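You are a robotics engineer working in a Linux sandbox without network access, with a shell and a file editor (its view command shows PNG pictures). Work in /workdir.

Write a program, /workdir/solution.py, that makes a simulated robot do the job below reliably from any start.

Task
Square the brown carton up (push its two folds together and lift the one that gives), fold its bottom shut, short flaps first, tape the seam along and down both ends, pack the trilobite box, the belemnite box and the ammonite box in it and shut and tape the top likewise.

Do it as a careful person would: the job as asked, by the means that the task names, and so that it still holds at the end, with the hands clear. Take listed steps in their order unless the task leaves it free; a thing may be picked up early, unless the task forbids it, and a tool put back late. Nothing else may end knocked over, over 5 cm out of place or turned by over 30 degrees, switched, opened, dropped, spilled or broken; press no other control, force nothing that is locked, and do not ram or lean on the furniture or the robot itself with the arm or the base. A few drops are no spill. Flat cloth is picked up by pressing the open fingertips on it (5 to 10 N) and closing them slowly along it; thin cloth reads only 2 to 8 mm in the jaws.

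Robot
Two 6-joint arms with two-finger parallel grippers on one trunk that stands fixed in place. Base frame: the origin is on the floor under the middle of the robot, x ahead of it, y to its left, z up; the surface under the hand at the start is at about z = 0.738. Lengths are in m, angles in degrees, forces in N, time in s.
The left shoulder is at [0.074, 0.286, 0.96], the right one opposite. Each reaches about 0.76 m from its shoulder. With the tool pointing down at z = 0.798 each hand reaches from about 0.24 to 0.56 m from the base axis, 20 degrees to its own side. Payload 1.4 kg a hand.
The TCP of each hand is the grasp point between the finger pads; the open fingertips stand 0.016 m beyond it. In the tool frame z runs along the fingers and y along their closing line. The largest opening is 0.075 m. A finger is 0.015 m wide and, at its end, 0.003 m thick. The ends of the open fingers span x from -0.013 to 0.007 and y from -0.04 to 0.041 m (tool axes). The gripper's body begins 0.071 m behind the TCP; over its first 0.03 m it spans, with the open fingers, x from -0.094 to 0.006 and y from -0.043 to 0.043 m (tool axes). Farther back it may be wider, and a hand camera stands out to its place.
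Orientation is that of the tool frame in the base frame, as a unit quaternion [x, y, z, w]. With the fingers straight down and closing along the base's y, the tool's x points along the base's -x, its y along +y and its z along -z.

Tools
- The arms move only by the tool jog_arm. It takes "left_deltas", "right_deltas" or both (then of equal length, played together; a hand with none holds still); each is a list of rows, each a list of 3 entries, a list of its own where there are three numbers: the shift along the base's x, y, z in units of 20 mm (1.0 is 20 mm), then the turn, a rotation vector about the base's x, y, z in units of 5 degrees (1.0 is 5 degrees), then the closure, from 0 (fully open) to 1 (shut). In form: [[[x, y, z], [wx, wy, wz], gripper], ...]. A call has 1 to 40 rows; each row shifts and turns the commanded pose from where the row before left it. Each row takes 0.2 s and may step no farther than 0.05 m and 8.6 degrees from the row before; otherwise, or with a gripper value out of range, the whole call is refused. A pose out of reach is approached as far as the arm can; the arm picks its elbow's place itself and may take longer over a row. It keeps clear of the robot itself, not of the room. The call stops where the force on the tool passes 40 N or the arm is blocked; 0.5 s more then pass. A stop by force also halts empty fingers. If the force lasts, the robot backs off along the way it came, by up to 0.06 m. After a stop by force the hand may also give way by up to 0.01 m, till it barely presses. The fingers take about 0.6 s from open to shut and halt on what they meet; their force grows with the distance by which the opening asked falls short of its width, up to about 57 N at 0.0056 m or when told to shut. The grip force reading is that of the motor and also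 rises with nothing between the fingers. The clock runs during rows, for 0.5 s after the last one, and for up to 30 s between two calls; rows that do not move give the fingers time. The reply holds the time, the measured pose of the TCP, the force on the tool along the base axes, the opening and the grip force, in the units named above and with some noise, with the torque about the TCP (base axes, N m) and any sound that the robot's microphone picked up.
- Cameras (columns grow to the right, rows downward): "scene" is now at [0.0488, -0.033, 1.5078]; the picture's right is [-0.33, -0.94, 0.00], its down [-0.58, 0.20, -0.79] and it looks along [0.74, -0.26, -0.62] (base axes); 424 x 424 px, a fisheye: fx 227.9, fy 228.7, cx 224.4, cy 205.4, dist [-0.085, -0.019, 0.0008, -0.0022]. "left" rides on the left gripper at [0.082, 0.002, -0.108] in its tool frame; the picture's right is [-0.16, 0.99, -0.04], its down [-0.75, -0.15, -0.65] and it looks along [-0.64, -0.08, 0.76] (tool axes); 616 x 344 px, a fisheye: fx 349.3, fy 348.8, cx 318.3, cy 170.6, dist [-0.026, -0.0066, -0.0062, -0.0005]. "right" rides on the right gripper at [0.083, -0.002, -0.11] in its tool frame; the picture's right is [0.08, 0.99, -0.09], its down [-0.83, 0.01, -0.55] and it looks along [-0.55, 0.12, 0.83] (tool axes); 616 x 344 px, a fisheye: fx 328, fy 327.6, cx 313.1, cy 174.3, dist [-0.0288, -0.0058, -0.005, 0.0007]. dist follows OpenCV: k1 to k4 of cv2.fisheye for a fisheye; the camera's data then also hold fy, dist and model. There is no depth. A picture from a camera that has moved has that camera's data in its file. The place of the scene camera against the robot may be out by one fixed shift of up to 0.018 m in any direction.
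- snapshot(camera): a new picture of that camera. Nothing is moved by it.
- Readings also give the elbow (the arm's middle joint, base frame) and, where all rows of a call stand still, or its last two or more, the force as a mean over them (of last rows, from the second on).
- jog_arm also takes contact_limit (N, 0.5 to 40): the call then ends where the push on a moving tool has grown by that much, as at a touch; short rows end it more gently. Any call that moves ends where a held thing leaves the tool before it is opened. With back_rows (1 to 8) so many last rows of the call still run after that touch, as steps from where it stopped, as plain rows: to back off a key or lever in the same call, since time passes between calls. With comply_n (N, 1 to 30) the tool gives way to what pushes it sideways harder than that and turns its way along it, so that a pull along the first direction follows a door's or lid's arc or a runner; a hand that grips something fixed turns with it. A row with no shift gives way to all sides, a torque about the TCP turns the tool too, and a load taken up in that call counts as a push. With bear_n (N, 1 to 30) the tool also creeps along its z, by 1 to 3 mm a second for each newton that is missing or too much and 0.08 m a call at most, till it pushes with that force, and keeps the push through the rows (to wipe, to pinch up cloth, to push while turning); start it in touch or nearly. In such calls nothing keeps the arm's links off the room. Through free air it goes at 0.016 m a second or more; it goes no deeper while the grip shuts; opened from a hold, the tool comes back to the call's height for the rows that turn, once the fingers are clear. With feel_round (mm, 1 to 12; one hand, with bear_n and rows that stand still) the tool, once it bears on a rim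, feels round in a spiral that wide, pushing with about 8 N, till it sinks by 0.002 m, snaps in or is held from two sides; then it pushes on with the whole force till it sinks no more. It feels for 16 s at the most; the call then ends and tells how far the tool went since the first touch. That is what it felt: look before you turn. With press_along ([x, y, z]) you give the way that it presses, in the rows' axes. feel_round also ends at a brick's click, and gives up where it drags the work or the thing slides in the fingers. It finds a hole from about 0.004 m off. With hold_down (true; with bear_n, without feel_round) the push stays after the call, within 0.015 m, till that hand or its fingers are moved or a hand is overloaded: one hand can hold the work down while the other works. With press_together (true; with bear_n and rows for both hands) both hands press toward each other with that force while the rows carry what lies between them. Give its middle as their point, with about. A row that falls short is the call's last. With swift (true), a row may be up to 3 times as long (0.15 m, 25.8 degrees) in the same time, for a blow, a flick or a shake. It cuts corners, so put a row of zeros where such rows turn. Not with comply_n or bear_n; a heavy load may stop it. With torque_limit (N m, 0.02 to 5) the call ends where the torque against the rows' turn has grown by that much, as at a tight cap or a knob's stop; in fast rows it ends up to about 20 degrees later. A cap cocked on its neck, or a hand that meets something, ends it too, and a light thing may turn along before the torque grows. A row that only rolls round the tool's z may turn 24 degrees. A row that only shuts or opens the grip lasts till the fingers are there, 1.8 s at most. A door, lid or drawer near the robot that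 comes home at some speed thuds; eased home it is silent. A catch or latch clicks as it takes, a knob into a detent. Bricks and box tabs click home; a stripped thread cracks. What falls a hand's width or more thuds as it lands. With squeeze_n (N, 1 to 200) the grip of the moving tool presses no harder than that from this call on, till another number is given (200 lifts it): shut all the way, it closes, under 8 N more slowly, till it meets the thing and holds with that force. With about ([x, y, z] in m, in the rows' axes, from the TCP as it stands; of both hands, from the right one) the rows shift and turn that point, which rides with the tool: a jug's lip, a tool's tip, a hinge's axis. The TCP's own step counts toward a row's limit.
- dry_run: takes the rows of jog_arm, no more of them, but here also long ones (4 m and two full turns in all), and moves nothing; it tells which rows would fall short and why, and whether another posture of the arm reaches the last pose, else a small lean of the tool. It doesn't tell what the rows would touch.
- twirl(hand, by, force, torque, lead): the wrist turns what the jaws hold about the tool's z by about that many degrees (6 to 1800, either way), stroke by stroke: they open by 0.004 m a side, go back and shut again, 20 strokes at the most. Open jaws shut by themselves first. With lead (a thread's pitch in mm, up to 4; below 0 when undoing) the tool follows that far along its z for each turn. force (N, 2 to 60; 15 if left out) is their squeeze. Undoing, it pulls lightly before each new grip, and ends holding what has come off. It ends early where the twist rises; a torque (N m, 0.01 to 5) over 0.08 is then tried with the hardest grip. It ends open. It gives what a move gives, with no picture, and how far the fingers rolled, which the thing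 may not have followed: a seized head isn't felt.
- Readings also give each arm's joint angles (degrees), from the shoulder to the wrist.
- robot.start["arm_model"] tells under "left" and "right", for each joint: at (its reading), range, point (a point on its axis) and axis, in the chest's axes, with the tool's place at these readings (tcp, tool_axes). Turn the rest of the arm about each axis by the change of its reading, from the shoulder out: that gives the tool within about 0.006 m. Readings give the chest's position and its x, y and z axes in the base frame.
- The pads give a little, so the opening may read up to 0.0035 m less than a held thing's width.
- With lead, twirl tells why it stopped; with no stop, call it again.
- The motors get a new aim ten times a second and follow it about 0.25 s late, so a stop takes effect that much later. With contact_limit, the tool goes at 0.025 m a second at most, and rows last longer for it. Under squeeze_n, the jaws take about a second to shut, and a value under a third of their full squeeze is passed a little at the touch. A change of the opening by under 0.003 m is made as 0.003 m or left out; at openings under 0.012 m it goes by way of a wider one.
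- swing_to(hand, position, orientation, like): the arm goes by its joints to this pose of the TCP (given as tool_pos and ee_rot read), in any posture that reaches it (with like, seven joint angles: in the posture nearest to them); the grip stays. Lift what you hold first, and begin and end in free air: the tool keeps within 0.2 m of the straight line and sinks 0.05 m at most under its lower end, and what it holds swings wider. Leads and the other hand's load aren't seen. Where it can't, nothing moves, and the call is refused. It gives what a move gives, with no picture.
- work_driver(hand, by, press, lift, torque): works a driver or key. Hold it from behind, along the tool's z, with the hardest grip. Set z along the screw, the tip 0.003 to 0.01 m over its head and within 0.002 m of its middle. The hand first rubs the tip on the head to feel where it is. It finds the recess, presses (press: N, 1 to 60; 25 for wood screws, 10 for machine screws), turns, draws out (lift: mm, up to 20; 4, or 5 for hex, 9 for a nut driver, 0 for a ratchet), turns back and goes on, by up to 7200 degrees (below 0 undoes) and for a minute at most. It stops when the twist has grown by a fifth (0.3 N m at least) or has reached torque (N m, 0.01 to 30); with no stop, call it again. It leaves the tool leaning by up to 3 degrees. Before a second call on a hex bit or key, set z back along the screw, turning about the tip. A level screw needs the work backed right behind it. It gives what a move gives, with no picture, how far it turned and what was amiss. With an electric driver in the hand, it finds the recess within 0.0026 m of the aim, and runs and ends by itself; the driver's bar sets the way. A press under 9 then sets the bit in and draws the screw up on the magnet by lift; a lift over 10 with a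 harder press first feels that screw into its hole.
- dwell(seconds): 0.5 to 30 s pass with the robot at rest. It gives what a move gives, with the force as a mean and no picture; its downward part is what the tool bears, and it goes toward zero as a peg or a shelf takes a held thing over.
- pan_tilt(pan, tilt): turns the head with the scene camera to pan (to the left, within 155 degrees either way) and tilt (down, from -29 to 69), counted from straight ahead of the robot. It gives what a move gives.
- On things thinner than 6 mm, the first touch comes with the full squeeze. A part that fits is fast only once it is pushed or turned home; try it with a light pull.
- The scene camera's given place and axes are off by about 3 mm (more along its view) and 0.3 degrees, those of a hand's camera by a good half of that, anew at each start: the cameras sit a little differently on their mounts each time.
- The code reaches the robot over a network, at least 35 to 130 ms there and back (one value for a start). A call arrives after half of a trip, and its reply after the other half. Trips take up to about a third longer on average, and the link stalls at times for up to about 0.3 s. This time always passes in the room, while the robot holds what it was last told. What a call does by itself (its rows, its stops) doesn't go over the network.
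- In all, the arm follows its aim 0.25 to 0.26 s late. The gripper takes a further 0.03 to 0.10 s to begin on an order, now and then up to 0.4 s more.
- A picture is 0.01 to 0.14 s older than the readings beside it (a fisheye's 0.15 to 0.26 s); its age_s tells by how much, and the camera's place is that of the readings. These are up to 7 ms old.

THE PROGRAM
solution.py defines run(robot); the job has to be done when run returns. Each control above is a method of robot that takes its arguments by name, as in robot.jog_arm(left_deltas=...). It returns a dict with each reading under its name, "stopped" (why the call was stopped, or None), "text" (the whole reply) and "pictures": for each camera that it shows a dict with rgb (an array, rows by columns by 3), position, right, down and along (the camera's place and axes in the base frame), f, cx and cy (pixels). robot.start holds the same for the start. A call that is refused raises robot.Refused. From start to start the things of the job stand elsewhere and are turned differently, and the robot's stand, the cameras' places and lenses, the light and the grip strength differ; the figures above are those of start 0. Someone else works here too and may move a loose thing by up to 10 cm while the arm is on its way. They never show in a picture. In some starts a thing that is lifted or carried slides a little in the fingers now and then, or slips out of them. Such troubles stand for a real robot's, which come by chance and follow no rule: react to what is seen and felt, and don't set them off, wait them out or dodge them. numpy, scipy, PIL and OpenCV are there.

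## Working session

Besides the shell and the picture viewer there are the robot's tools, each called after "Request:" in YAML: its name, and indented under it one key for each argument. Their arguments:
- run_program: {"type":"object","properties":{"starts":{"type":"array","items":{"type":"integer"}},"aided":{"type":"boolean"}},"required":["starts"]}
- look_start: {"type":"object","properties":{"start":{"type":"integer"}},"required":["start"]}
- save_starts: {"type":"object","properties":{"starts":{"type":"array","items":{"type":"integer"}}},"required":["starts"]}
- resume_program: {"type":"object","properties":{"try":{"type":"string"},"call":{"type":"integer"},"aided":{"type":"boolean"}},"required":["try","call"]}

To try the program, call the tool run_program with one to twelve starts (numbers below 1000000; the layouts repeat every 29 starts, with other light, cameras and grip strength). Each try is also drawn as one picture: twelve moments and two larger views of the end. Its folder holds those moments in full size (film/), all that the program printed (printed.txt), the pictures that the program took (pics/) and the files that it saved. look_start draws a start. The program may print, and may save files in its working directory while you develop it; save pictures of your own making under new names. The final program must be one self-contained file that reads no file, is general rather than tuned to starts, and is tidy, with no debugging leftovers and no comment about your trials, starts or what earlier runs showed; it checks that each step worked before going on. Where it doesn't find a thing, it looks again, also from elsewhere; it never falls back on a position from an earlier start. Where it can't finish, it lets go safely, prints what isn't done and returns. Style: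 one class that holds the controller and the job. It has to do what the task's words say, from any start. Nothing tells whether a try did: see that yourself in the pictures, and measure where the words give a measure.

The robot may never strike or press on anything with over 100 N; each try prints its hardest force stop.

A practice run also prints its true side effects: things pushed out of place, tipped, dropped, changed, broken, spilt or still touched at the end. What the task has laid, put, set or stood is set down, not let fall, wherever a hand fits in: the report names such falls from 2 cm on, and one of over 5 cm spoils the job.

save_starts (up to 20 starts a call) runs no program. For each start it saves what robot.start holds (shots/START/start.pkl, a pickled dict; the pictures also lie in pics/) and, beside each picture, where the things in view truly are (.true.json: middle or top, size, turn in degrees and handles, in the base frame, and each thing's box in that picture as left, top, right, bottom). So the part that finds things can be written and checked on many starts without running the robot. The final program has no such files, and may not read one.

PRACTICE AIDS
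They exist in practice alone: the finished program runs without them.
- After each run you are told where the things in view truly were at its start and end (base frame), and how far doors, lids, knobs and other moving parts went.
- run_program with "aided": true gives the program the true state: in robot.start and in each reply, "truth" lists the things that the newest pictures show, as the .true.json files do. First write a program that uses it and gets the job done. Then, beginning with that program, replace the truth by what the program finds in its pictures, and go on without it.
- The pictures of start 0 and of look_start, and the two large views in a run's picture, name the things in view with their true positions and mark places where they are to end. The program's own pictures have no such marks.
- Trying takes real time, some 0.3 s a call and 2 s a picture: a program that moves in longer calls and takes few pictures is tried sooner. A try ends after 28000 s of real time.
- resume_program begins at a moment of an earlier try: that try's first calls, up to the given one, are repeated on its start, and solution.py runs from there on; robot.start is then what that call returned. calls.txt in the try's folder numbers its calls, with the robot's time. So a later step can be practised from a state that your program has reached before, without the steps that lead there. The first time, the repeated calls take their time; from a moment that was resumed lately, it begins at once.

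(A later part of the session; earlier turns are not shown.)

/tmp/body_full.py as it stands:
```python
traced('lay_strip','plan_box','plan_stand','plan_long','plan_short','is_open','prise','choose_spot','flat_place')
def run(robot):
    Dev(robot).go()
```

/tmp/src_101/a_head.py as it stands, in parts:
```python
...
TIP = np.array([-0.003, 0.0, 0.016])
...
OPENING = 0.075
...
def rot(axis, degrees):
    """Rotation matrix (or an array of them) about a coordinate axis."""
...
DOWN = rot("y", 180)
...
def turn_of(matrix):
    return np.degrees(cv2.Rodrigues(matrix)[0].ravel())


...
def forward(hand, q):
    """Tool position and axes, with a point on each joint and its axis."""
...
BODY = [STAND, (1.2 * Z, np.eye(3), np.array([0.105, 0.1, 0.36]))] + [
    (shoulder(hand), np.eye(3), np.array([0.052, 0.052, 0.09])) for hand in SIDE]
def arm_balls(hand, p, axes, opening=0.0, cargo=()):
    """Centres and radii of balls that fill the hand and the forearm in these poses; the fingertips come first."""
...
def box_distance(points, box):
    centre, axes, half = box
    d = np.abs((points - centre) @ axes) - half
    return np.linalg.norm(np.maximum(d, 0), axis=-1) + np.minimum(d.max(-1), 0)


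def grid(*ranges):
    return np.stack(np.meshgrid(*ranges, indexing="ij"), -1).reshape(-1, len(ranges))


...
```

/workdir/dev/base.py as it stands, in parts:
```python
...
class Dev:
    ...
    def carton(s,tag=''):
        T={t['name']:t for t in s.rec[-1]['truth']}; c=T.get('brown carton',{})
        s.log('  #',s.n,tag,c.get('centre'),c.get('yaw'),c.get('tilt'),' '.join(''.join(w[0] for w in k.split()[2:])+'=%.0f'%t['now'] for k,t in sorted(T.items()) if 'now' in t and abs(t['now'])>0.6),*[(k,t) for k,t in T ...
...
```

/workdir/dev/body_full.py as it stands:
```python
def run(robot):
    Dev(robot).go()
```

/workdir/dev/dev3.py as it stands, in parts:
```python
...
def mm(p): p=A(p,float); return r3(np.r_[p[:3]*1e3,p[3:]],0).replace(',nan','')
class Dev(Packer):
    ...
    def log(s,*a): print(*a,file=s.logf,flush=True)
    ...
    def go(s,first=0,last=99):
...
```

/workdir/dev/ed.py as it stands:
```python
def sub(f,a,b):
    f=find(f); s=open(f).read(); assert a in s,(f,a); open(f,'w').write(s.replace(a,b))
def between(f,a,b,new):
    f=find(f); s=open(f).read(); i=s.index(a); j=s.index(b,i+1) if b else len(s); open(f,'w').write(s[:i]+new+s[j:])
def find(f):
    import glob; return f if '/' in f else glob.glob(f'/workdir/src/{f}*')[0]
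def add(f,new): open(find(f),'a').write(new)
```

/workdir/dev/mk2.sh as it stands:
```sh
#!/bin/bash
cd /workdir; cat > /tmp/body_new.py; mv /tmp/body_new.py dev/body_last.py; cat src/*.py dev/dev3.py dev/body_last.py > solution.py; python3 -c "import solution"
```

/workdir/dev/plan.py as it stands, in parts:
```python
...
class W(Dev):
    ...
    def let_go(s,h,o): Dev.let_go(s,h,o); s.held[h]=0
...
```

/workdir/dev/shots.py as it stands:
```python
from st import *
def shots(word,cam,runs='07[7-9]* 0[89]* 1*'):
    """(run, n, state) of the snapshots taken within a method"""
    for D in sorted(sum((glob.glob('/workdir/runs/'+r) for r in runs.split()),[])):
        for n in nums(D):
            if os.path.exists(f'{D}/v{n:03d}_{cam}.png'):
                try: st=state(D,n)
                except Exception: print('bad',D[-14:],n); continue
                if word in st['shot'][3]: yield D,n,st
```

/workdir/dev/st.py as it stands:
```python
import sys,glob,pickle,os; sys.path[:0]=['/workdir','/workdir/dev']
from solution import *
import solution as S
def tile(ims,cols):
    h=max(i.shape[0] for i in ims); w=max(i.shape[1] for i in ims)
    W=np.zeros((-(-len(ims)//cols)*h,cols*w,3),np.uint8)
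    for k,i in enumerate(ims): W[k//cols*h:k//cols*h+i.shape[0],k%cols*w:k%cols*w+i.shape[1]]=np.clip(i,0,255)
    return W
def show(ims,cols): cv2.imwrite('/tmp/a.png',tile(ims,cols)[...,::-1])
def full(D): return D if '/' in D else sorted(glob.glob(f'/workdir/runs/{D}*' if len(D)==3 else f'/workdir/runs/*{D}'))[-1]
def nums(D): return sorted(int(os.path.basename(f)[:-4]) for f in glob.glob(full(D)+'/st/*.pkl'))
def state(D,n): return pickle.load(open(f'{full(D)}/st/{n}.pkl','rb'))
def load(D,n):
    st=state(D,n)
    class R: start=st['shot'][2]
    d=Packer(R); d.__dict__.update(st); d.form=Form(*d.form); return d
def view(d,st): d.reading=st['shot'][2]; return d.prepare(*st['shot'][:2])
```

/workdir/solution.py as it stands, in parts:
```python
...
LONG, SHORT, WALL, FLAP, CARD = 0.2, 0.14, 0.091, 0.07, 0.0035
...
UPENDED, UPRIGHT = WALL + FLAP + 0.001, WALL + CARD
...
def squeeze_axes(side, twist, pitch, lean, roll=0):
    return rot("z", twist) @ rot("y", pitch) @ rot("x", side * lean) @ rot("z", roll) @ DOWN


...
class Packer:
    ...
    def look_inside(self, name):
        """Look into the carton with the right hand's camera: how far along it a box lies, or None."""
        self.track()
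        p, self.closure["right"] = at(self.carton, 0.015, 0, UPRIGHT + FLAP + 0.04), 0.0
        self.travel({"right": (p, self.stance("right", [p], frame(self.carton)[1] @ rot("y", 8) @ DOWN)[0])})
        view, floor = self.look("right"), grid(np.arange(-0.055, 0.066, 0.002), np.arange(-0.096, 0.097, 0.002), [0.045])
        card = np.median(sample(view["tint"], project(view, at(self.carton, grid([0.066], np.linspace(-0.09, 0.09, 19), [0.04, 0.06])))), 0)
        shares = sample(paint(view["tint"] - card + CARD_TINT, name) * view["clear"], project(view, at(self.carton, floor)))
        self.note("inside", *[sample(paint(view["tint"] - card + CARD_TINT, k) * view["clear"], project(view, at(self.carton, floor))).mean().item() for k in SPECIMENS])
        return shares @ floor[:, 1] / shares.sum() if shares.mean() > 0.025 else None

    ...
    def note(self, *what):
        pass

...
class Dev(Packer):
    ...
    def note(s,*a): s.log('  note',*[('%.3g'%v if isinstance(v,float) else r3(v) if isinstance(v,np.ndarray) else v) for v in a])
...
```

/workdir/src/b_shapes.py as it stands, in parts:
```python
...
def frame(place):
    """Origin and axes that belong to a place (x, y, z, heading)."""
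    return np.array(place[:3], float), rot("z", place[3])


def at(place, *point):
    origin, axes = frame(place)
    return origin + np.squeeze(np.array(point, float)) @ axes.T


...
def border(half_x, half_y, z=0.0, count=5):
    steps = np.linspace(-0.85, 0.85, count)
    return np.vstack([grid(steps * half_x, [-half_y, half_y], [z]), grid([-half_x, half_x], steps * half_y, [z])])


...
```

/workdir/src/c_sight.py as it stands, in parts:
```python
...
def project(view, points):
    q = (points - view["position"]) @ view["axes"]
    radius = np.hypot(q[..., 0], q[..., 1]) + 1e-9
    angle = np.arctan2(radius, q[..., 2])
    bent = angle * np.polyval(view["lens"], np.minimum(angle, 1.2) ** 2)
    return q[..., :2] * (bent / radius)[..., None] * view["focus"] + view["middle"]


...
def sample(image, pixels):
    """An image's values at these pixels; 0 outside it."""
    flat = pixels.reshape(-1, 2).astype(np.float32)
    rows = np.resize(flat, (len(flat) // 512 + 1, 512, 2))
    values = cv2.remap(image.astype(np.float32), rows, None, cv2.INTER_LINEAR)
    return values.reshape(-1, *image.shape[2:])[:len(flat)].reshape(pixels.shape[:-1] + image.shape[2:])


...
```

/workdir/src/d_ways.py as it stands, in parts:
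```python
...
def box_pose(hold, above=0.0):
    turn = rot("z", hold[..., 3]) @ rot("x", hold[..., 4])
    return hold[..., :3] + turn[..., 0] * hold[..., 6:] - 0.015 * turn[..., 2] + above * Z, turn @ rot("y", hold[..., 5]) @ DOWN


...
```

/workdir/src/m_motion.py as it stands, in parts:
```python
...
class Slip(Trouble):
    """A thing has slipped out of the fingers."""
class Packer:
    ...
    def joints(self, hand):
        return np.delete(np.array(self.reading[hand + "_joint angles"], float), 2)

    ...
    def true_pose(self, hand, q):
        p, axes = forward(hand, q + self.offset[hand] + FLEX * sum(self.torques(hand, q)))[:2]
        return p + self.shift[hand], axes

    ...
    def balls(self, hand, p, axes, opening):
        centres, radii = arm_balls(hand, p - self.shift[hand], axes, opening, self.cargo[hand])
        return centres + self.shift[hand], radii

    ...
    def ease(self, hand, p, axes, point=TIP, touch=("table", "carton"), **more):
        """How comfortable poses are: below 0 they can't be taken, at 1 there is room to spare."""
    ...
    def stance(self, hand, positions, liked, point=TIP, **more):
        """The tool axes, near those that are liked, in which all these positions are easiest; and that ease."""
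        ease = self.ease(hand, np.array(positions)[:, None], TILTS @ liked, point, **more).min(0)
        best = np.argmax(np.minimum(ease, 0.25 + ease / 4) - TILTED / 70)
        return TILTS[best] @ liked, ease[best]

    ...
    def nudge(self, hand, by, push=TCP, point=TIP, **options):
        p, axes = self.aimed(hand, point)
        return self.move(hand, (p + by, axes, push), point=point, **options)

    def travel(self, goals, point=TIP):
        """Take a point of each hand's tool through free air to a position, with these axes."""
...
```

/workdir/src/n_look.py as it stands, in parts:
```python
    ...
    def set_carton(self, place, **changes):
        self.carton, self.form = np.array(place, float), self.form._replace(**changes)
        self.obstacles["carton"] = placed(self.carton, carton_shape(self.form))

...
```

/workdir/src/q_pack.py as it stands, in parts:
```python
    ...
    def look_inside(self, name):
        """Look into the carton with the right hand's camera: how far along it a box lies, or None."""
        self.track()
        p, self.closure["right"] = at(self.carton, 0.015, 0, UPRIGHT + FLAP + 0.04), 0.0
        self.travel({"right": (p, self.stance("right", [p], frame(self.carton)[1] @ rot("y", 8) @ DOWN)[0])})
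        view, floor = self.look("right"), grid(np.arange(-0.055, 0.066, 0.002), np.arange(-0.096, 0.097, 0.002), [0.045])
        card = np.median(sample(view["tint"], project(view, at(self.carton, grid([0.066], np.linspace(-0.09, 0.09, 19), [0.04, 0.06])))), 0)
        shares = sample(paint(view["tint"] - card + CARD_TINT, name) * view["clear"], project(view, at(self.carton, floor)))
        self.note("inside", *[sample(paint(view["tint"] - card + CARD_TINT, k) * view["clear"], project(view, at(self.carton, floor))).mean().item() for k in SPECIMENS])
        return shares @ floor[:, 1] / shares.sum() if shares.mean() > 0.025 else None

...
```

```bash
cd /workdir && cat > dev/body_boxdrop.py <<'E'
class Dropper(Dev):
    script=[]
    def stow(s,name):
        kind=s.script.pop(0) if s.script else None
        if kind is None: return super().stow(name)
        if kind[0]=='table':
            _,x,y,z,tilt=kind; H=grid([x],[y],[s.table+z],range(0,360,15),(-tilt,tilt),(-20,-5,10),[0]); h=H[s.ease('right',*box_pose(H)).argmax()]; s.travel({'right':box_pose(h)})
        else:
            _,x,y,z,yaw,tilt=kind; s.travel({'right':box_pose(np.r_[at(s.carton,x,y,.23),s.carton[3]+yaw,tilt,-5,-.016])}); s.nudge('right',(z-.23)*Z)
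        s.log('== drop',name,kind,s.n); s.let_go('right',OPENING); raise Slip('test')
E
(cat dev/body_boxdrop.py; cat <<'E'
def run(robot):
    d=Dropper(robot,'101_start2054',250)
    d.script=[('table',.36,-.02,.10,60),None,('table',.48,.0,.10,60),('table',.36,.04,.12,55),('table',.40,.0,.2,65),('in',-.01,.03,.23,0,20),('table',.45,.0,.12,60),('table',.38,-.03,.25,30),None]
    d.go(8,12)
E
) | dev/mk2.sh
```

```text
(no output)
```

Request:
resume_program:
  try: "101_start2054"
  call: 250
  aided: true

```text
start 2054: the program ran to its end; ended at 1152 s after 425 calls; force stops 0; side effects: loan belemnite was dropped, not set down; picture: runs/103_start2054/film.png
truly, at the start (base frame, m): brown carton middle [0.377, -0.115, 0.732], turned -84.0 degrees; trilobite box middle [0.298, 0.067, 0.756], turned 34.0 degrees; brown carton inside top [0.338, -0.12, 0.803], turned -84.0 degrees; belemnite box middle [0.371, 0.117, 0.756], turned -65.0 degrees; ammonite box middle [0.439, 0.177, 0.756], turned 133.0 degrees; loan board middle [0.357, 0.12, 0.736], turned 123.0 degrees; brown carton left bottom flap middle [0.297, -0.094, 0.738], turned to 0.0 degrees (shut 90.0, open 0.0); brown carton front bottom flap middle [0.296, -0.124, 0.732], turned to 0.0 degrees (shut 90.0, open 0.0); brown carton left wall middle [0.374, -0.085, 0.738], turned to 2.0 degrees (shut 90.0, open 0.0); brown carton back bottom flap middle [0.311, -0.263, 0.741], turned to 0.0 degrees (shut 90.0, open 0.0); brown carton back wall middle [0.392, -0.255, 0.741], turned to 178.0 degrees (shut 90.0, open 0.0); brown carton left top flap middle [0.451, -0.077, 0.738], turned to 0.0 degrees (shut 90.0, open 0.0); brown carton front top flap middle [0.458, -0.107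, 0.732], turned to 0.0 degrees (shut 90.0, open 0.0); brown carton back top flap middle [0.473, -0.246, 0.741], turned to 0.0 degrees (shut 90.0, open 0.0); carton leaflet middle [0.707, -0.127, 0.863], turned -80.0 degrees
truly, at the end (base frame, m): brown carton middle [0.528, -0.188, 0.777], turned -84.0 degrees; ammonite box middle [0.481, -0.266, 0.756], turned -173.0 degrees; brown carton front top flap middle [0.492, -0.192, 0.823], turned to 90.3 degrees (shut 90.0, open 0.0); brown carton back top flap middle [0.421, -0.204, 0.823], turned to 90.3 degrees (shut 90.0, open 0.0); brown carton left wall middle [0.446, -0.097, 0.777], turned to 87.9 degrees (shut 90.0, open 0.0); brown carton right top flap middle [0.463, -0.264, 0.819], turned to 90.0 degrees (shut 90.0, open 0.0); brown carton right wall middle [0.467, -0.299, 0.777], turned to 87.9 degrees (shut 90.0, open 0.0); brown carton back wall middle [0.386, -0.208, 0.777], turned to 92.1 degrees (shut 90.0, open 0.0); brown carton front bottom flap middle [0.492, -0.192, 0.732], turned to 90.0 degrees (shut 90.0, open 0.0); red tape gun middle [0.495, -0.551, 0.759], turned 29.0 degrees; carton leaflet middle [0.707, -0.127, 0.863], turned -80.0 degrees; loan board middle [0.357, 0.121, 0.736], turned 123.0 degrees; polishing cloth middle [0.586, -0.766, 0.757], its own corners [[0.569, -0.753, 0.731], [0.616, -0.856, 0.738], [0.603, -0.705, 0.782], [0.596, -0.647, 0.731]], 19% lying open
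truly, parts that move: brown carton left bottom flap turns from 90 (shut) to 0 (open) degrees: 0 at the start, 0 to 89.9 on the way, 89.7 at the end; brown carton front bottom flap turns from 90 (shut) to 0 (open) degrees: 0 at the start, 0 to 90.2 on the way, 90 at the end; brown carton left wall turns from 90 (shut) to 0 (open) degrees: 2 at the start, 2 to 88 on the way, 87.9 at the end; brown carton back bottom flap turns from 90 (shut) to 0 (open) degrees: 0 at the start, 0 to 90.3 on the way, 90 at the end; brown carton back wall turns from 90 (shut) to 0 (open) degrees: 178 at the start, 92 to 178 on the way, 92.1 at the end; brown carton left top flap turns from 90 (shut) to 0 (open) degrees: 0 at the start, 0 to 112.7 on the way, 90 at the end; brown carton front top flap turns from 90 (shut) to 0 (open) degrees: 0 at the start, -0.9 to 90.4 on the way, 90.3 at the end; brown carton back top flap turns from 90 (shut) to 0 (open) degrees: 0 at the start, -0.9 to 90.4 on the way, 90.3 at the end
```

```bash
cd /workdir && dev/bl 103
```

```text
== 8 packing the trilobite box call 250
! plan_box (.592 right [300,68,772,34,0,-5,0] None) 
== drop trilobite ('table', .36, -.02, .1, 60) 261
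263 t506 jaws<let_go r [370,-23,811] e[-3,-6,-10] w75 tri=[367,-4,748,117,0]
 note inside 0 0 8.15e-05
! plan_box (.572 right [370,-3,764,-63,0,-5,0] None) 
 # 283 scene tri=[447,-222,950,-171,20]
287 t544 lower<stow r [434,-256,779] e[0,2,-3] F[0,0,0] w50 tri=[448,-250,781,-171,19]
288 t545 lower<stow r [432,-256,766] e[-1,2,2] F[0,-1,-2] w50 tri=[446,-251,769,-171,19]
290 t547 jaws<let_go r [432,-256,766] e[-2,2,2] w57 tri=[446,-254,756,-169,0]
 note inside .041 0 .000
== 9 packing the belemnite box call 296
! plan_box (.616 left [373,119,772,-65,0,-5,0] [310,100,772,40,0,-5,0]) 
311 t577 jaws<let_go l [295,90,755] e[-3,0,-2] w66 bel=[306,103,756,40,0]
! plan_box (.65 right [310,100,772,40,0,-5,0] None) 
== drop belemnite ('table', .48, .0, .1, 60) 325
327 t601 jaws<let_go r [488,-13,817] e[-1,-4,-3] w75 bel=[503,-3,748,59,0]
 note inside .046 0 .000
! plan_box (.435 left [507,-2,764,239,12,-29,0] [450,0,764,0,0,-29,0]) 
350 t638 jaws<let_go l [451,-2,757] e[1,-2,8] w66 left hand out of reach, :row 1 (row 1: the arm can't take that pose from this po
! plan_box (.586 right [450,0,764,0,0,-5,0] None) 
== drop belemnite ('table', .36, .04, .12, 55) 362
364 t661 jaws<let_go r [355,47,834] e[1,-4,-5] w75 bel=[355,64,759,-156,6]
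 note inside .046 0 .000
! plan_box (.65 right [358,67,772,22,0,-5,0] None) 
== drop belemnite ('table', .4, .0, .2, 65) 383
385 t690 jaws<let_go r [400,9,914] e[0,-4,-8] w75 bel=[415,32,756,145,87] boa=[357,121,736,123,0]
 note inside .045 0 .000
 note fallen [.425,.033,.764,-36] .755
! plan_box (.538 right [425,33,764,-36,0,-5,0] None) 
 note fallen [.42,.029,.764,-36] .931
== drop belemnite ('in', -.01, .03, .23, 0, 20) 405
407 t724 jaws<let_go r [424,-167,940] e[2,-4,-4] w74 heard:thud tri=[445,-252,756,-168,0] bel=[432,-200,754,-164,4]
 note inside .048 .066 .000
== 10 packing the ammonite box call 412
! plan_box (.594 left [442,180,772,-49,0,-5,0] [310,100,772,40,0,-5,0]) 
428 t751 jaws<let_go l [294,93,755] e[-3,3,-3] w66 amm=[309,107,756,-139,0]
! plan_box (.65 right [310,100,772,40,0,-5,0] None) 
== drop ammonite ('table', .45, .0, .12, 60) 441
443 t773 jaws<let_go r [459,-14,831] e[-1,-5,-9] w75 amm=[473,-10,748,-121,0]
 note inside .046 .069 .000
! plan_box (.555 left [477,-9,764,238,0,-29,0] [450,0,764,0,0,-29,0]) 
463 t808 jaws<let_go l [434,1,751] e[0,1,2] w66 amm=[453,3,748,0,0]
! plan_box (.586 right [450,0,764,0,0,-5,0] None) 
== drop ammonite ('table', .38, -.03, .25, 30) 477
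479 t832 jaws<let_go r [379,-30,956] e[-1,-7,-9] w75 heard:thud amm=[391,-38,748,0,0]
 note inside .049 .063 .000
! plan_box (.478 left [394,-38,764,-1,0,-53,0] [390,-20,764,20,0,-53,0]) 
! plan_box (.65 right [390,-20,764,20,0,-5,0] None) 
 # 515 scene amm=[431,-160,951,12,20]
520 t887 lower<stow r [404,-139,778] e[-3,-1,-4] F[0,0,0] w50 amm=[418,-134,781,12,20]
521 t888 lower<stow r [405,-139,769] e[-3,0,5] F[0,1,-4] w50 ftf=0 amm=[419,-134,772,12,20]
523 t890 jaws<let_go r [405,-139,769] e[-3,0,5] w57 amm=[417,-126,756,12,0]
 note inside .046 .067 .086
== 11 folding the top call 529
== 12 taping the top call 577
== DONE
```

```bash
cd /workdir && sed -i 's/shares.mean() > 0.025/shares.mean() > 0.012/' src/q_pack.py && cat > /tmp/v.py <<'E'
from shots import *
I=[]
L=[(D,n,st) for D,n,st in shots('look_inside','right','103*')]
for D,n,st in (L[0],L[-1]):
    d=load(D,n); v=view(d,st); im=v['rgb'].copy()
    for p in project(v,at(d.carton,border(.06,.096,.045,12)+.005*X)): cv2.circle(im,(int(p[0]),int(p[1])),1,(255,255,0),-1)
    I.append(cv2.resize(im,None,fx=.8,fy=.8))
show(I,2)
E
dev/py /tmp/v.py; cat src/a_head.py | head -60; grep -n "self.peek\|self.note" src/*.py | cut -c1-110
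```

```text
from collections import namedtuple
from contextlib import suppress

import cv2
import numpy as np
from scipy.optimize import least_squares

# The arms: lengths in m, angles in degrees, torques in N m.
SIDE = {"left": -1.0, "right": 1.0}
MATE = {"left": "right", "right": "left"}
UPPER_ARM, FOREARM, WRIST = 0.264, np.array([0.245, 0.0, 0.06]), 0.074
HAND = np.array([0.044, 0.0, 0.1663])
JOINT_LOW = np.array([-120, -40, 28, -85, 8, -116.0])
JOINT_HIGH = np.array([120, 112, 170, 85, 172, 116.0])
COMPLIANCE = np.array([0.72, 0.72, 0.72, 5.7, 5.7, 5.7])
FLEX = np.array([0.0, 0.06, 0.15, 0.45, 0.9, 0.9])
FRICTION = np.array([0.45, 1.1, 0.75, 0.75, 0.8, 0.6])
TIP = np.array([-0.003, 0.0, 0.016])
TCP = np.zeros(3)
CAMERA, GAZE = np.array([[0.082, 0.0, -0.109], [-0.582, 0.0, 0.813]])
OPENING = 0.075
X, Y, Z = np.eye(3)


def rot(axis, degrees):
    """Rotation matrix (or an array of them) about a coordinate axis."""
    c, s = np.cos(np.radians(degrees)), np.sin(np.radians(degrees))
    i = "xyz".index(axis)
    j, k = (i + 1) % 3, (i + 2) % 3
    m = np.zeros(np.shape(degrees) + (3, 3))
    m[..., i, i], m[..., j, j], m[..., k, k], m[..., j, k], m[..., k, j] = 1, c, c, -s, s
    return m


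DOWN = rot("y", 180)


def turn_by(vector):
    return cv2.Rodrigues(np.radians(np.asarray(vector, float)))[0]


def turn_of(matrix):
    return np.degrees(cv2.Rodrigues(matrix)[0].ravel())


def from_quaternion(q):
    length = np.linalg.norm(q[:3]) + 1e-12
    return turn_by(np.asarray(q[:3]) / length * np.degrees(2 * np.arctan2(length, q[3])))


def unit(v):
    return np.asarray(v, float) / np.linalg.norm(v, axis=-1, keepdims=True)


def wrap(degrees, period=360):
    return (degrees + period / 2) % period - period / 2


def heading(v):
    return np.degrees(np.arctan2(v[1], v[0]))
src/n_look.py:149:        self.note("fallen", place, covered.mean())
src/o_carton.py:174:            self.note(shut, left, right)
src/o_carton.py:182:            self.note(shut - self.span())
src/o_carton.py:297:                self.note(hand, ease.max())
src/o_carton.py:305:            self.peek()
src/p_tape.py:204:            self.note("gun", place, score, face)
src/p_tape.py:216:            self.note("hub", place, score)
src/p_tape.py:420:        self.peek("right")
src/p_tape.py:431:        self.note(max(stripes, key=lambda stripe: (stripe > TAPED).sum()))
src/q_pack.py:127:        self.note("inside", *[sample(paint(view["tint"] - card + CARD_TINT, k) * view["clear
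```

View /tmp/a.png

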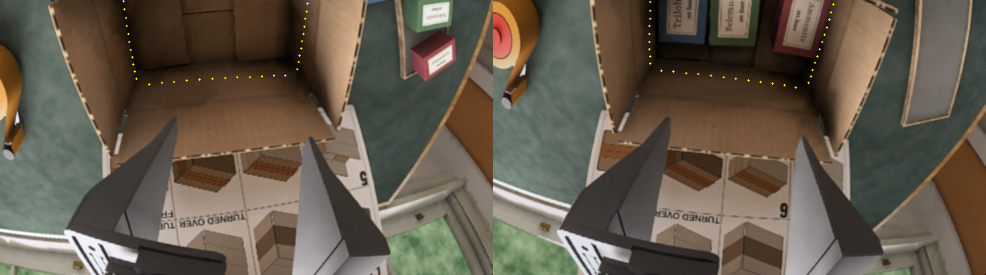

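```bash
cd /workdir && cat > /tmp/v.py <<'E'
from shots import *
D,n,st=next(shots('look_inside','right','103*')); d=load(D,n); v=view(d,st); print(d.joints('right').round())
for spot in ([.45,-.2,10],[.41,-.2,10],[.42,-.29,10],[.48,-.15,10]):
  d.set_carton([spot[0],spot[1],d.table,spot[2]])
  for name,loc,ax in (('lean20',(-.015,0,.2),rot('y',22)@DOWN),('roll+',(0,-.025,.205),rot('z',90)@rot('y',12)@DOWN),('roll-',(0,.025,.205),rot('z',-90)@rot('y',12)@DOWN)):
    p=at(d.carton,*loc); liked=frame(d.carton)[1]@ax; a,e=d.stance('right',[p],liked)
    w=dict(v,position=p-a@TIP+a@v['mount'][0],axes=a@v['mount'][1])
    fl=grid(np.arange(-0.055, 0.066, 0.004), np.arange(-0.096, 0.097, 0.004), [0.045])
    print(spot,name,'ease %.2f tilt %.0f'%(e,np.linalg.norm(turn_of(a@liked.T))),'seen %.2f'%sample(v['clear'],project(w,at(d.carton,fl))).mean(),'cam',mm((w['position']-d.carton[:3])@frame(d.carton)[1]))
E
dev/py /tmp/v.py
```

```text
[10. 39. 60. 75. 81. 11.]
[0.45, -0.2, 10] lean20 ease -0.34 tilt 24 seen 0.91 cam [-89,-21,328]
[0.45, -0.2, 10] roll+ ease 0.90 tilt 7 seen 0.98 cam [-10,-79,344]
[0.45, -0.2, 10] roll- ease 1.00 tilt 7 seen 0.96 cam [-23,84,340]
[0.41, -0.2, 10] lean20 ease 0.17 tilt 24 seen 0.91 cam [-89,-21,328]
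[0.41, -0.2, 10] roll+ ease 1.00 tilt 7 seen 0.98 cam [-10,-79,344]
[0.41, -0.2, 10] roll- ease 0.74 tilt 0 seen 0.99 cam [-6,81,343]
[0.42, -0.29, 10] lean20 ease -0.10 tilt 20 seen 0.94 cam [-78,-12,335]
[0.42, -0.29, 10] roll+ ease 0.81 tilt 0 seen 0.98 cam [6,-81,343]
[0.42, -0.29, 10] roll- ease 1.00 tilt 7 seen 0.96 cam [-23,84,340]
[0.48, -0.15, 10] lean20 ease -6.54 tilt 24 seen 0.91 cam [-89,-21,328]
[0.48, -0.15, 10] roll+ ease 1.00 tilt 14 seen 0.92 cam [-27,-76,343]
[0.48, -0.15, 10] roll- ease 0.90 tilt 7 seen 0.96 cam [-23,84,340]
```

```bash
cd /workdir && cat > /tmp/e.py <<'E'
from ed import *
sub('q_','at(self.carton, 0.015, 0, UPRIGHT + FLAP + 0.04), 0.0','at(self.carton, 0, -0.025, UPRIGHT + FLAP + 0.04), 0.0')
sub('q_','frame(self.carton)[1] @ rot("y", 8) @ DOWN','squeeze_axes(1, self.carton[3] + 90, 12, 0)')
E
dev/py /tmp/e.py; cat > dev/final.sh <<'E'
#!/bin/bash
# the self-contained program, without the dev hooks
cd /workdir; cat src/*.py | python3 -c "
import sys,re
s=sys.stdin.read()
s=re.sub(r'    def (peek|note)\(.*\n        pass\n\n','',s)
s=re.sub(r' +self\.(peek|note)\(.*\n','',s)
open('solution.py','w').write(s)"; python3 -c "import solution"; grep -c "peek\|note(" solution.py; wc -l solution.py
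E
chmod +x dev/final.sh; dev/final.sh
```

```text
0
2073 solution.py
```

Request:
run_program:
  starts: [2053,2056]

```text
start 2053: the program ran to its end; ended at 1091 s after 612 calls; force stops 0; side effects: none; picture: runs/104_start2053/film.png
truly, at the start (base frame, m): brown carton middle [0.433, -0.101, 0.736], turned -107.0 degrees; trilobite box middle [0.517, 0.255, 0.761], turned -25.0 degrees; brown carton inside top [0.395, -0.089, 0.807], turned -107.0 degrees; belemnite box middle [0.493, 0.19, 0.761], turned 155.0 degrees; ammonite box middle [0.427, 0.114, 0.761], turned -37.0 degrees; brown carton left bottom flap middle [0.368, -0.05, 0.742], turned to 0.0 degrees (shut 90.0, open 0.0); brown carton front bottom flap middle [0.356, -0.077, 0.736], turned to 0.0 degrees (shut 90.0, open 0.0); loan board middle [0.479, 0.193, 0.74], turned -29.0 degrees; brown carton back bottom flap middle [0.315, -0.211, 0.745], turned to 0.0 degrees (shut 90.0, open 0.0); brown carton left wall middle [0.442, -0.072, 0.742], turned to 2.0 degrees (shut 90.0, open 0.0); brown carton back wall middle [0.393, -0.235, 0.745], turned to 178.0 degrees (shut 90.0, open 0.0); brown carton left top flap middle [0.516, -0.094, 0.742], turned to 0.0 degrees (shut 90.0, open 0.0); brown carton front top flap middle [0.511, -0.124, 0.736], turned to 0.0 degrees (shut 90.0, open 0.0); brown carton back top flap middle [0.471, -0.258, 0.745], turned to 0.0 degrees (shut 90.0, open 0.0)
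truly, at the end (base frame, m): brown carton middle [0.529, -0.188, 0.781], turned -83.0 degrees; ammonite box middle [0.477, -0.198, 0.756], turned -171.0 degrees; red tape gun middle [0.391, -0.522, 0.763], turned 1.0 degrees; brown carton right top flap middle [0.465, -0.265, 0.823], turned to 90.0 degrees (shut 90.0, open 0.0); brown carton right wall middle [0.471, -0.3, 0.781], turned to 88.3 degrees (shut 90.0, open 0.0); brown carton back top flap middle [0.422, -0.206, 0.827], turned to 90.3 degrees (shut 90.0, open 0.0); brown carton back wall middle [0.387, -0.21, 0.781], turned to 91.7 degrees (shut 90.0, open 0.0); brown carton front top flap middle [0.493, -0.192, 0.827], turned to 90.3 degrees (shut 90.0, open 0.0); brown carton back bottom flap middle [0.422, -0.206, 0.736], turned to 90.0 degrees (shut 90.0, open 0.0); brown carton left top flap middle [0.45, -0.133, 0.823], turned to 90.0 degrees (shut 90.0, open 0.0); loan board middle [0.479, 0.193, 0.74], turned -29.0 degrees; brown carton front bottom flap middle [0.493, -0.192, 0.736], turned to 90.0 degrees (shut 90.0, open 0.0)
truly, parts that move: brown carton left bottom flap turns from 90 (shut) to 0 (open) degrees: 0 at the start, 0 to 111.3 on the way, 89.7 at the end; brown carton front bottom flap turns from 90 (shut) to 0 (open) degrees: 0 at the start, 0 to 90.4 on the way, 90 at the end; brown carton back bottom flap turns from 90 (shut) to 0 (open) degrees: 0 at the start, -5 to 90.4 on the way, 90 at the end; brown carton left wall turns from 90 (shut) to 0 (open) degrees: 2 at the start, 2 to 135 on the way, 88.3 at the end; brown carton back wall turns from 90 (shut) to 0 (open) degrees: 178 at the start, 45 to 178 on the way, 91.7 at the end; brown carton left top flap turns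 from 90 (shut) to 0 (open) degrees: 0 at the start, 0 to 111.2 on the way, 90 at the end; brown carton front top flap turns from 90 (shut) to 0 (open) degrees: 0 at the start, -3.8 to 90.4 on the way, 90.3 at the end; brown carton back top flap turns from 90 (shut) to 0 (open) degrees: 0 at the start, -6.8 to 90.4 on the way, 90.3 at the end

start 2056: the program ran to its end; ended at 631 s after 323 calls; force stops 0; side effects: none; picture: runs/104_start2056/film.png
truly, at the start (base frame, m): trilobite box middle [0.536, 0.016, 0.755], turned -36.0 degrees; brown carton inside top [0.452, -0.162, 0.804], turned -105.0 degrees; belemnite box middle [0.363, 0.049, 0.755], turned 148.0 degrees; ammonite box middle [0.458, 0.051, 0.755], turned 79.0 degrees; brown carton front bottom flap middle [0.412, -0.151, 0.733], turned to 0.0 degrees (shut 90.0, open 0.0); brown carton back bottom flap middle [0.375, -0.286, 0.741], turned to 0.0 degrees (shut 90.0, open 0.0); brown carton left bottom flap middle [0.423, -0.123, 0.739], turned to 0.0 degrees (shut 90.0, open 0.0); brown carton right bottom flap middle [0.371, -0.316, 0.735], turned to -0.0 degrees (shut 90.0, open 0.0); loan board middle [0.451, 0.044, 0.736], turned -109.0 degrees; brown carton back wall middle [0.453, -0.307, 0.741], turned to 178.0 degrees (shut 90.0, open 0.0); brown carton left wall middle [0.498, -0.143, 0.739], turned to 2.0 degrees (shut 90.0, open 0.0); brown carton left top flap middle [0.573, -0.163, 0.739], turned to 0.0 degrees (shut 90.0, open 0.0); brown carton front top flap middle [0.569, -0.193, 0.733], turned to 0.0 degrees (shut 90.0, open 0.0); brown carton back top flap middle [0.532, -0.329, 0.741], turned to 0.0 degrees (shut 90.0, open 0.0)
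truly, at the end (base frame, m): 
truly, parts that move: brown carton front bottom flap turns from 90 (shut) to 0 (open) degrees: 0 at the start, 0 to 90.4 on the way, 90.3 at the end; brown carton back bottom flap turns from 90 (shut) to 0 (open) degrees: 0 at the start, -5.8 to 90.4 on the way, 90.3 at the end; brown carton left bottom flap turns from 90 (shut) to 0 (open) degrees: 0 at the start, 0 to 114.4 on the way, 89.9 at the end; brown carton right bottom flap turns from 90 (shut) to 0 (open) degrees: -0 at the start, -0 to 115.2 on the way, 89.9 at the end; brown carton back wall turns from 90 (shut) to 0 (open) degrees: 178 at the start, 45 to 178 on the way, 92.7 at the end; brown carton left wall turns from 90 (shut) to 0 (open) degrees: 2 at the start, 2 to 135 on the way, 87.3 at the end; brown carton left top flap turns from 90 (shut) to 0 (open) degrees: 0 at the start, 0 to 4.2 on the way, 1.1 at the end; brown carton front top flap turns from 90 (shut) to 0 (open) degrees: 0 at the start, -3.8 to 2.9 on the way, 0.9 at the end
Stopped: the arm's way is blocked. Not done: packing the trilobite box, packing the belemnite box, packing the ammonite box, folding the top, taping the top, putting the tape gun back.
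```

```bash
cd /workdir && cp solution.py /tmp/fallback_104.py; tail -n 50 runs/104_start2056/calls.txt | awk '{printf "%s:%s:%s ",$1,$2,substr($4,1,3)}'; ls runs/104_start2056/pics/*.png | tail -n 12 | xargs -n1 basename | tr '\n' ' '; ls runs/104_start2056/film; python3 -c "
import cv2; print(cv2.imread('runs/104_start2056/film.png').shape)"
```

```text
274:558.8:jog 275:559.8:jog 276:561.3:jog 277:566.9:jog 278:571.6:jog 279:572.8:dwe 280:572.9:sna 281:574.0:jog 282:574.9:jog 283:575.7:jog 284:577.0:jog 285:577.8:jog 286:579.6:jog 287:581.1:jog 288:584.2:jog 289:585.1:swi 290:585.9:swi 291:586.8:jog 292:588.0:jog 293:588.1:sna 294:591.5:jog 295:592.7:dwe 296:592.8:sna 297:598.8:jog 298:598.9:sna 299:600.9:jog 300:606.0:jog 301:607.2:dwe 302:607.4:sna 303:609.3:jog 304:610.5:jog 305:611.4:swi 306:612.2:swi 307:613.3:jog 308:614.2:jog 309:615.0:swi 310:615.9:swi 311:616.9:jog 312:617.9:jog 313:618.8:swi 314:619.6:swi 315:620.6:jog 316:621.5:jog 317:622.3:jog 318:623.4:jog 319:624.8:jog 320:625.6:jog 321:626.5:jog 322:627.5:jog 323:631.1:jog 254_scene.png 259_scene.png 262_scene.png 270_scene.png 274_left.png 288_scene.png 292_left.png 310_right.png 323_scene.png 326_right.png 328_scene.png 332_right.png 00_0s.png
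01_39s.png
02_92s.png
03_176s.png
04_212s.png
05_293s.png
06_346s.png
07_371s.png
08_414s.png
09_481s.png
10_567s.png
11_631s.png
(1000, 1280, 3)
```

View /workdir/runs/104_start2056/film.png

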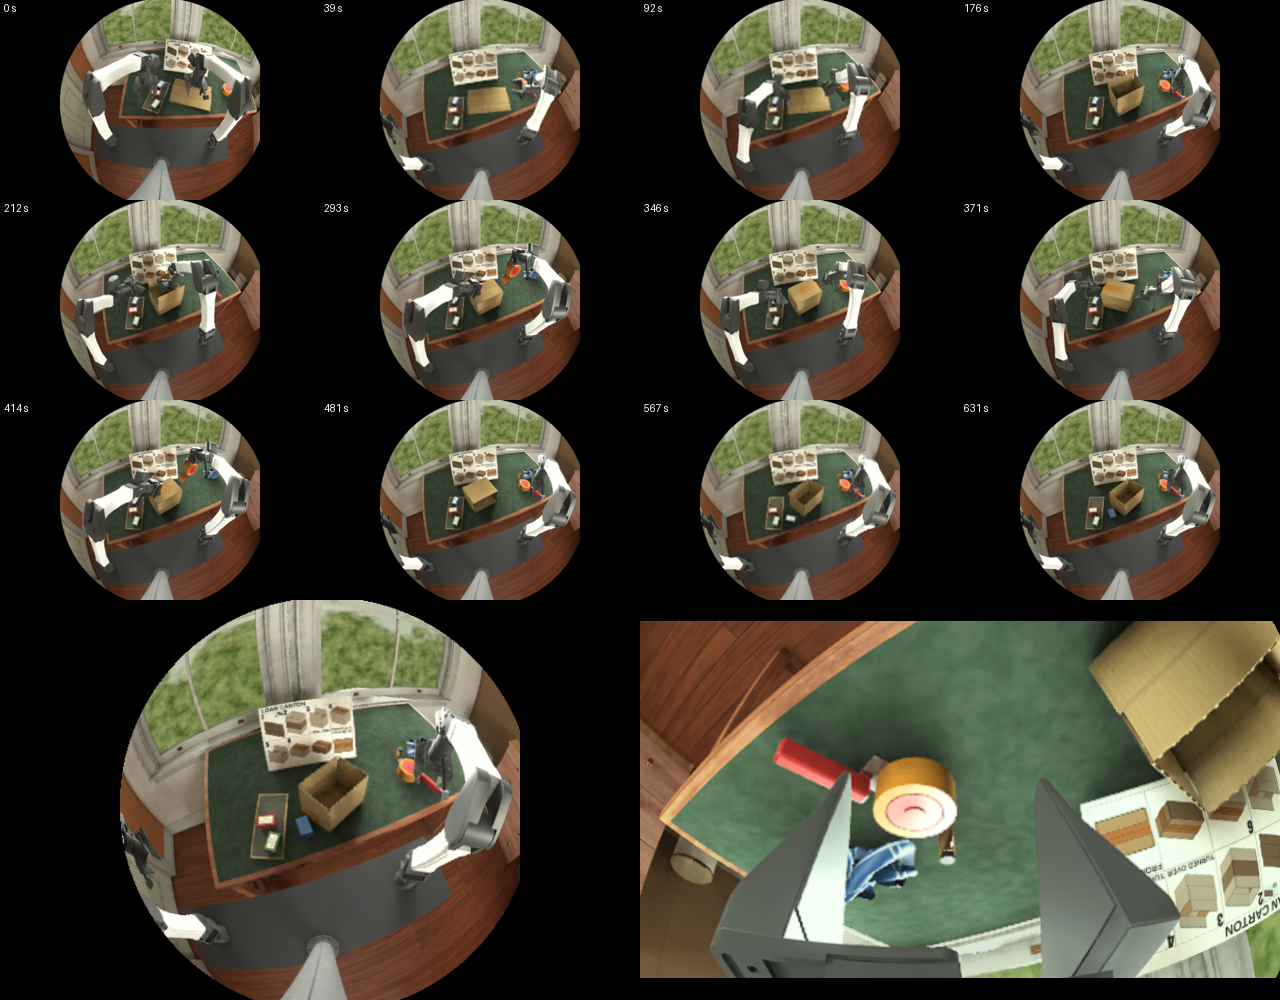

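```bash
cd /workdir && cat > solution.py <<'E'
def run(robot):
    s=robot.start
    print({k:v for k,v in s.items() if k not in('pictures','text','truth','arm_model') and 'chest' not in k and 'elbow' not in k and 'torque' not in k})
E
```

```text
(no output)
```

Request:
resume_program:
  try: "104_start2056"
  call: 304

```text
start 2056: the program ran to its end; ended at 611 s after 0 calls; force stops 0; side effects: none; picture: runs/105_start2056/film.png
truly, at the start (base frame, m): trilobite box middle [0.536, 0.016, 0.755], turned -36.0 degrees; brown carton inside top [0.452, -0.162, 0.804], turned -105.0 degrees; belemnite box middle [0.363, 0.049, 0.755], turned 148.0 degrees; ammonite box middle [0.458, 0.051, 0.755], turned 79.0 degrees; brown carton front bottom flap middle [0.412, -0.151, 0.733], turned to 0.0 degrees (shut 90.0, open 0.0); brown carton back bottom flap middle [0.375, -0.286, 0.741], turned to 0.0 degrees (shut 90.0, open 0.0); brown carton left bottom flap middle [0.423, -0.123, 0.739], turned to 0.0 degrees (shut 90.0, open 0.0); brown carton right bottom flap middle [0.371, -0.316, 0.735], turned to -0.0 degrees (shut 90.0, open 0.0); loan board middle [0.451, 0.044, 0.736], turned -109.0 degrees; brown carton back wall middle [0.453, -0.307, 0.741], turned to 178.0 degrees (shut 90.0, open 0.0); brown carton left wall middle [0.498, -0.143, 0.739], turned to 2.0 degrees (shut 90.0, open 0.0); brown carton left top flap middle [0.573, -0.163, 0.739], turned to 0.0 degrees (shut 90.0, open 0.0); brown carton front top flap middle [0.569, -0.193, 0.733], turned to 0.0 degrees (shut 90.0, open 0.0); brown carton back top flap middle [0.532, -0.329, 0.741], turned to 0.0 degrees (shut 90.0, open 0.0)
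truly, at the end (base frame, m): 
truly, parts that move: brown carton front bottom flap turns from 90 (shut) to 0 (open) degrees: 0 at the start, 0 to 90.4 on the way, 90.3 at the end; brown carton back bottom flap turns from 90 (shut) to 0 (open) degrees: 0 at the start, -5.8 to 90.4 on the way, 90.3 at the end; brown carton left bottom flap turns from 90 (shut) to 0 (open) degrees: 0 at the start, 0 to 114.4 on the way, 89.9 at the end; brown carton right bottom flap turns from 90 (shut) to 0 (open) degrees: -0 at the start, -0 to 115.2 on the way, 89.9 at the end; brown carton back wall turns from 90 (shut) to 0 (open) degrees: 178 at the start, 45 to 178 on the way, 92.7 at the end; brown carton left wall turns from 90 (shut) to 0 (open) degrees: 2 at the start, 2 to 135 on the way, 87.3 at the end; brown carton left top flap turns from 90 (shut) to 0 (open) degrees: 0 at the start, 0 to 4.2 on the way, 1.1 at the end; brown carton front top flap turns from 90 (shut) to 0 (open) degrees: 0 at the start, -3.8 to 2.9 on the way, 0.9 at the end
{'stopped': None, 't': 610.5, 'left_tool_pos': [0.2823, 0.4478, 0.9979], 'left_ee_rot': [-0.284, 0.951, 0.017, 0.123], 'left_ft_force': [-0.3, 0.4, -2.2], 'left_grip_width': 0.0658, 'left_gripper_force': 0.1, 'left_joint angles': [-35.0, -4.4, 0.0, 104.0, 66.4, 87.5, -1.3], 'right_tool_pos': [0.324, -0.089, 0.8183], 'right_ee_rot': [-0.037, 0.898, 0.025, 0.439], 'right_ft_force': [2.8, 1.9, -2.3], 'right_grip_width': 0.075, 'right_gripper_force': 0.0, 'right_joint angles': [51.3, 10.2, 0.0, 149.7, -21.7, 124.4, 33.1], 'right hand out of reach, approached as far as the arm can': "row 3 (row 3: the arm would meet the robot's body; short by 0.007 m and 0.0 degrees)", "right joints allow a turn about the tool's z of": [80.0, -150.0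], 'head pan, tilt': [-19.9, 57.9]}
```

```bash
cd /workdir && dev/mk2.sh < dev/body_full.py; sed -n 60,150p src/a_head.py; cat > /tmp/v.py <<'E'
from st import *
d=load('101_start2056',72)
q=np.array([51.3, 10.2,149.7, -21.7, 124.4, 33.1])
p,a=d.true_pose('right',q); print(p,d.offset['right'].round(1),d.shift['right'].round(3))
for dz in(-.06,-.03,0,.02):
    c,r=d.balls('right',p+dz*Z,a,.075); g=np.array([box_distance(c,b)-r for b in BODY]); print(dz,g.min(1).round(3),g.argmin(1),len(r))
c,r=arm_balls('right',*forward('right',q)[:2],.075,()); g=np.array([box_distance(c,b)-r for b in BODY]); print('read',g.min(1).round(3),g.argmin(1),c[g.argmin(1)].round(3))
E
dev/py /tmp/v.py
```

```text
    return np.degrees(np.arctan2(v[1], v[0]))


def shoulder(hand):
    return np.array([0.06, -0.3 * SIDE[hand], 0.96])


def inverse(hand, p, axes):
    """Joint angles for tool poses."""
    side, fore = SIDE[hand], np.linalg.norm(FOREARM)
    w = p - axes @ HAND - shoulder(hand)
    yaw = np.degrees(np.arctan2(w[..., 1], w[..., 0]))
    m = rot("z", -yaw) @ axes @ rot("y", -90)
    pitch = np.arctan2(-m[..., 2, 0], m[..., 0, 0])
    r = np.hypot(w[..., 0], w[..., 1]) - 0.02 - WRIST * np.cos(pitch)
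    z = w[..., 2] + WRIST * np.sin(pitch)
    cosine = (r * r + z * z - UPPER_ARM ** 2 - fore ** 2) / (2 * UPPER_ARM * fore)
    bend = np.arccos(np.clip(cosine, -1, 1)) - np.maximum(cosine - 1, 0)
    lift = np.degrees(np.arctan2(r, z) - np.arctan2(fore * np.sin(bend), UPPER_ARM + fore * np.cos(bend)))
    elbow = np.degrees(bend + np.arctan2(FOREARM[2], FOREARM[0]))
    return np.stack([side * yaw, lift, elbow, np.degrees(pitch) - lift - elbow + 90,
                     90 - side * np.degrees(np.arcsin(np.clip(m[..., 1, 0], -1, 1))),
                     side * np.degrees(np.arctan2(-m[..., 1, 2], m[..., 1, 1]))], -1)


def forward(hand, q):
    """Tool position and axes, with a point on each joint and its axis."""
    side = SIDE[hand]
    plane = rot("z", side * q[0])
    wrist = plane @ rot("y", q[1] + q[2] + q[3] - 90)
    axes = wrist @ rot("z", -side * (q[4] - 90)) @ rot("x", side * q[5]) @ rot("y", 90)
    points = np.cumsum([shoulder(hand), 0.02 * plane[:, 0], plane @ rot("y", q[1]) @ Z * UPPER_ARM,
                        plane @ rot("y", q[1] + q[2] - 90) @ FOREARM, WRIST * wrist[:, 0], TCP], 0)
    hinges = np.array([side * Z, plane[:, 1], plane[:, 1], plane[:, 1], -side * wrist[:, 2], side * axes[:, 2]])
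    return points[-1] + axes @ HAND, axes, points, hinges


def joint_margin(q):
    return np.minimum(q - JOINT_LOW, JOINT_HIGH - q).min(-1)


# Balls (x, y, z, radius in mm, tool axes) that fill a finger and the rest of a hand.
FINGER_BALLS = np.array([[-9, 1, 12, 3], [3, 1, 12, 3], [-22, 3, -5, 6], [1, 3, -5, 6], [-38, 7, -25, 10],
                         [-20, 7, -25, 10], [-2, 7, -25, 10], [-52, 11, -43, 13], [-28, 11, -43, 13],
                         [-4, 11, -43, 13], [-83, 12, -56, 12]]) / 1000
HAND_BALLS = np.array([[x, y, -76, 15] for x in (-81, -44, -7) for y in (-31, 0, 31)]
                      + [[-44, 0, z, 31] for z in (-110, -140, -170)]
                      + [[x, 0, -124, 6] for x in (0, 25, 50)] + [[87, y, -120, 18] for y in (-8, 8)]) / 1000
STAND = (np.array([0.0, 0.0, 0.828]), np.eye(3), np.array([0.175, 0.46, 0.028]))
BODY = [STAND, (1.2 * Z, np.eye(3), np.array([0.105, 0.1, 0.36]))] + [
    (shoulder(hand), np.eye(3), np.array([0.052, 0.052, 0.09])) for hand in SIDE]


def arm_balls(hand, p, axes, opening=0.0, cargo=()):
    """Centres and radii of balls that fill the hand and the forearm in these poses; the fingertips come first."""
    q = inverse(hand, p, axes)
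    finger = FINGER_BALLS + [0, opening / 2, 0, 0]
    balls = np.vstack([np.stack([finger, finger * [1, -1, 1, 1]], 1).reshape(-1, 4), HAND_BALLS, *cargo])
    plane = rot("z", SIDE[hand] * q[..., 0])
    link = plane @ rot("y", q[..., 1:4].sum(-1) - 90)
    knuckle = p - axes @ HAND
    wrist = knuckle - WRIST * link[..., 0]
    elbow = shoulder(hand) + 0.02 * plane[..., 0] + (plane @ rot("y", q[..., 1]))[..., 2] * UPPER_ARM
    arm = np.stack([knuckle + 0.06 * link[..., 2]] + [wrist + (elbow - wrist) * k for k in (0, 0.25, 0.5, 0.75, 1)], -2)
    return (np.concatenate([p[..., None, :] + balls[:, :3] @ np.swapaxes(axes, -1, -2), arm], -2),
            np.r_[balls[:, 3], [0.04] * 6])


def box_distance(points, box):
    centre, axes, half = box
    d = np.abs((points - centre) @ axes) - half
    return np.linalg.norm(np.maximum(d, 0), axis=-1) + np.minimum(d.max(-1), 0)


def grid(*ranges):
    return np.stack(np.meshgrid(*ranges, indexing="ij"), -1).reshape(-1, len(ranges))


# Ways through the air: the level, against the higher end, to which both ends are first lifted; the bow upward and backward.
BOWS = [(-1, 0, 0), (-1, 0.03, 0), (-1, 0.06, 0), (-0.03, 0.03, 0), (-1, 0.1, 0), (-1, 0.06, 0.05), (0, 0.06, 0), (-1, 0.15, 0),
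        (0.04, 0.04, 0), (-1, 0.15, 0.06), (0.04, 0.06, 0.06), (-1, 0.22, 0), (0.1, 0.04, 0), (-1, 0.22, 0.1), (0.16, 0.04, 0.04)]
# Small turns with their sizes, and a spread of the tool's orientations, from straight down to level.
TILTS, TILTED = map(np.array, zip(*[(turn_by(spin), np.linalg.norm(spin)) for spin in grid(*[range(-14, 15, 7)] * 3)]))
NUDGES = np.array([turn_by(spin) for spin in grid(*[(-1.5, 0, 1.5)] * 3)])
STANCES = np.array([rot("z", way) @ rot("y", lean) @ rot("z", roll - way) @ DOWN for lean in range(0, 91, 8)
                    for way in np.arange(0, 360, 360 / int(1 + 40 * np.sin(np.radians(lean))))
                    for roll in range(0, 360, 15)])


[ 0.32452396 -0.08831385  0.82169291] [-0.3 -1.  -0.2 -1.2  0.1 -2.2] [-0.001  0.002  0.   ]
-0.06 [0.016 0.049 0.301 0.064] [36 41 39 42] 45
-0.03 [-0.013  0.048  0.301  0.054] [38 41 39 42] 45
0 [-0.017  0.049  0.301  0.052] [38 41 39 42] 45
0.02 [-0.017  0.05   0.301  0.054] [38 41 39 42] 45
read [-0.017  0.051  0.301  0.052] [38 41 39 42] [[ 0.176 -0.094  0.824]
 [ 0.168 -0.166  1.063]
 [ 0.248 -0.065  0.995]
 [ 0.146 -0.193  1.115]]
```

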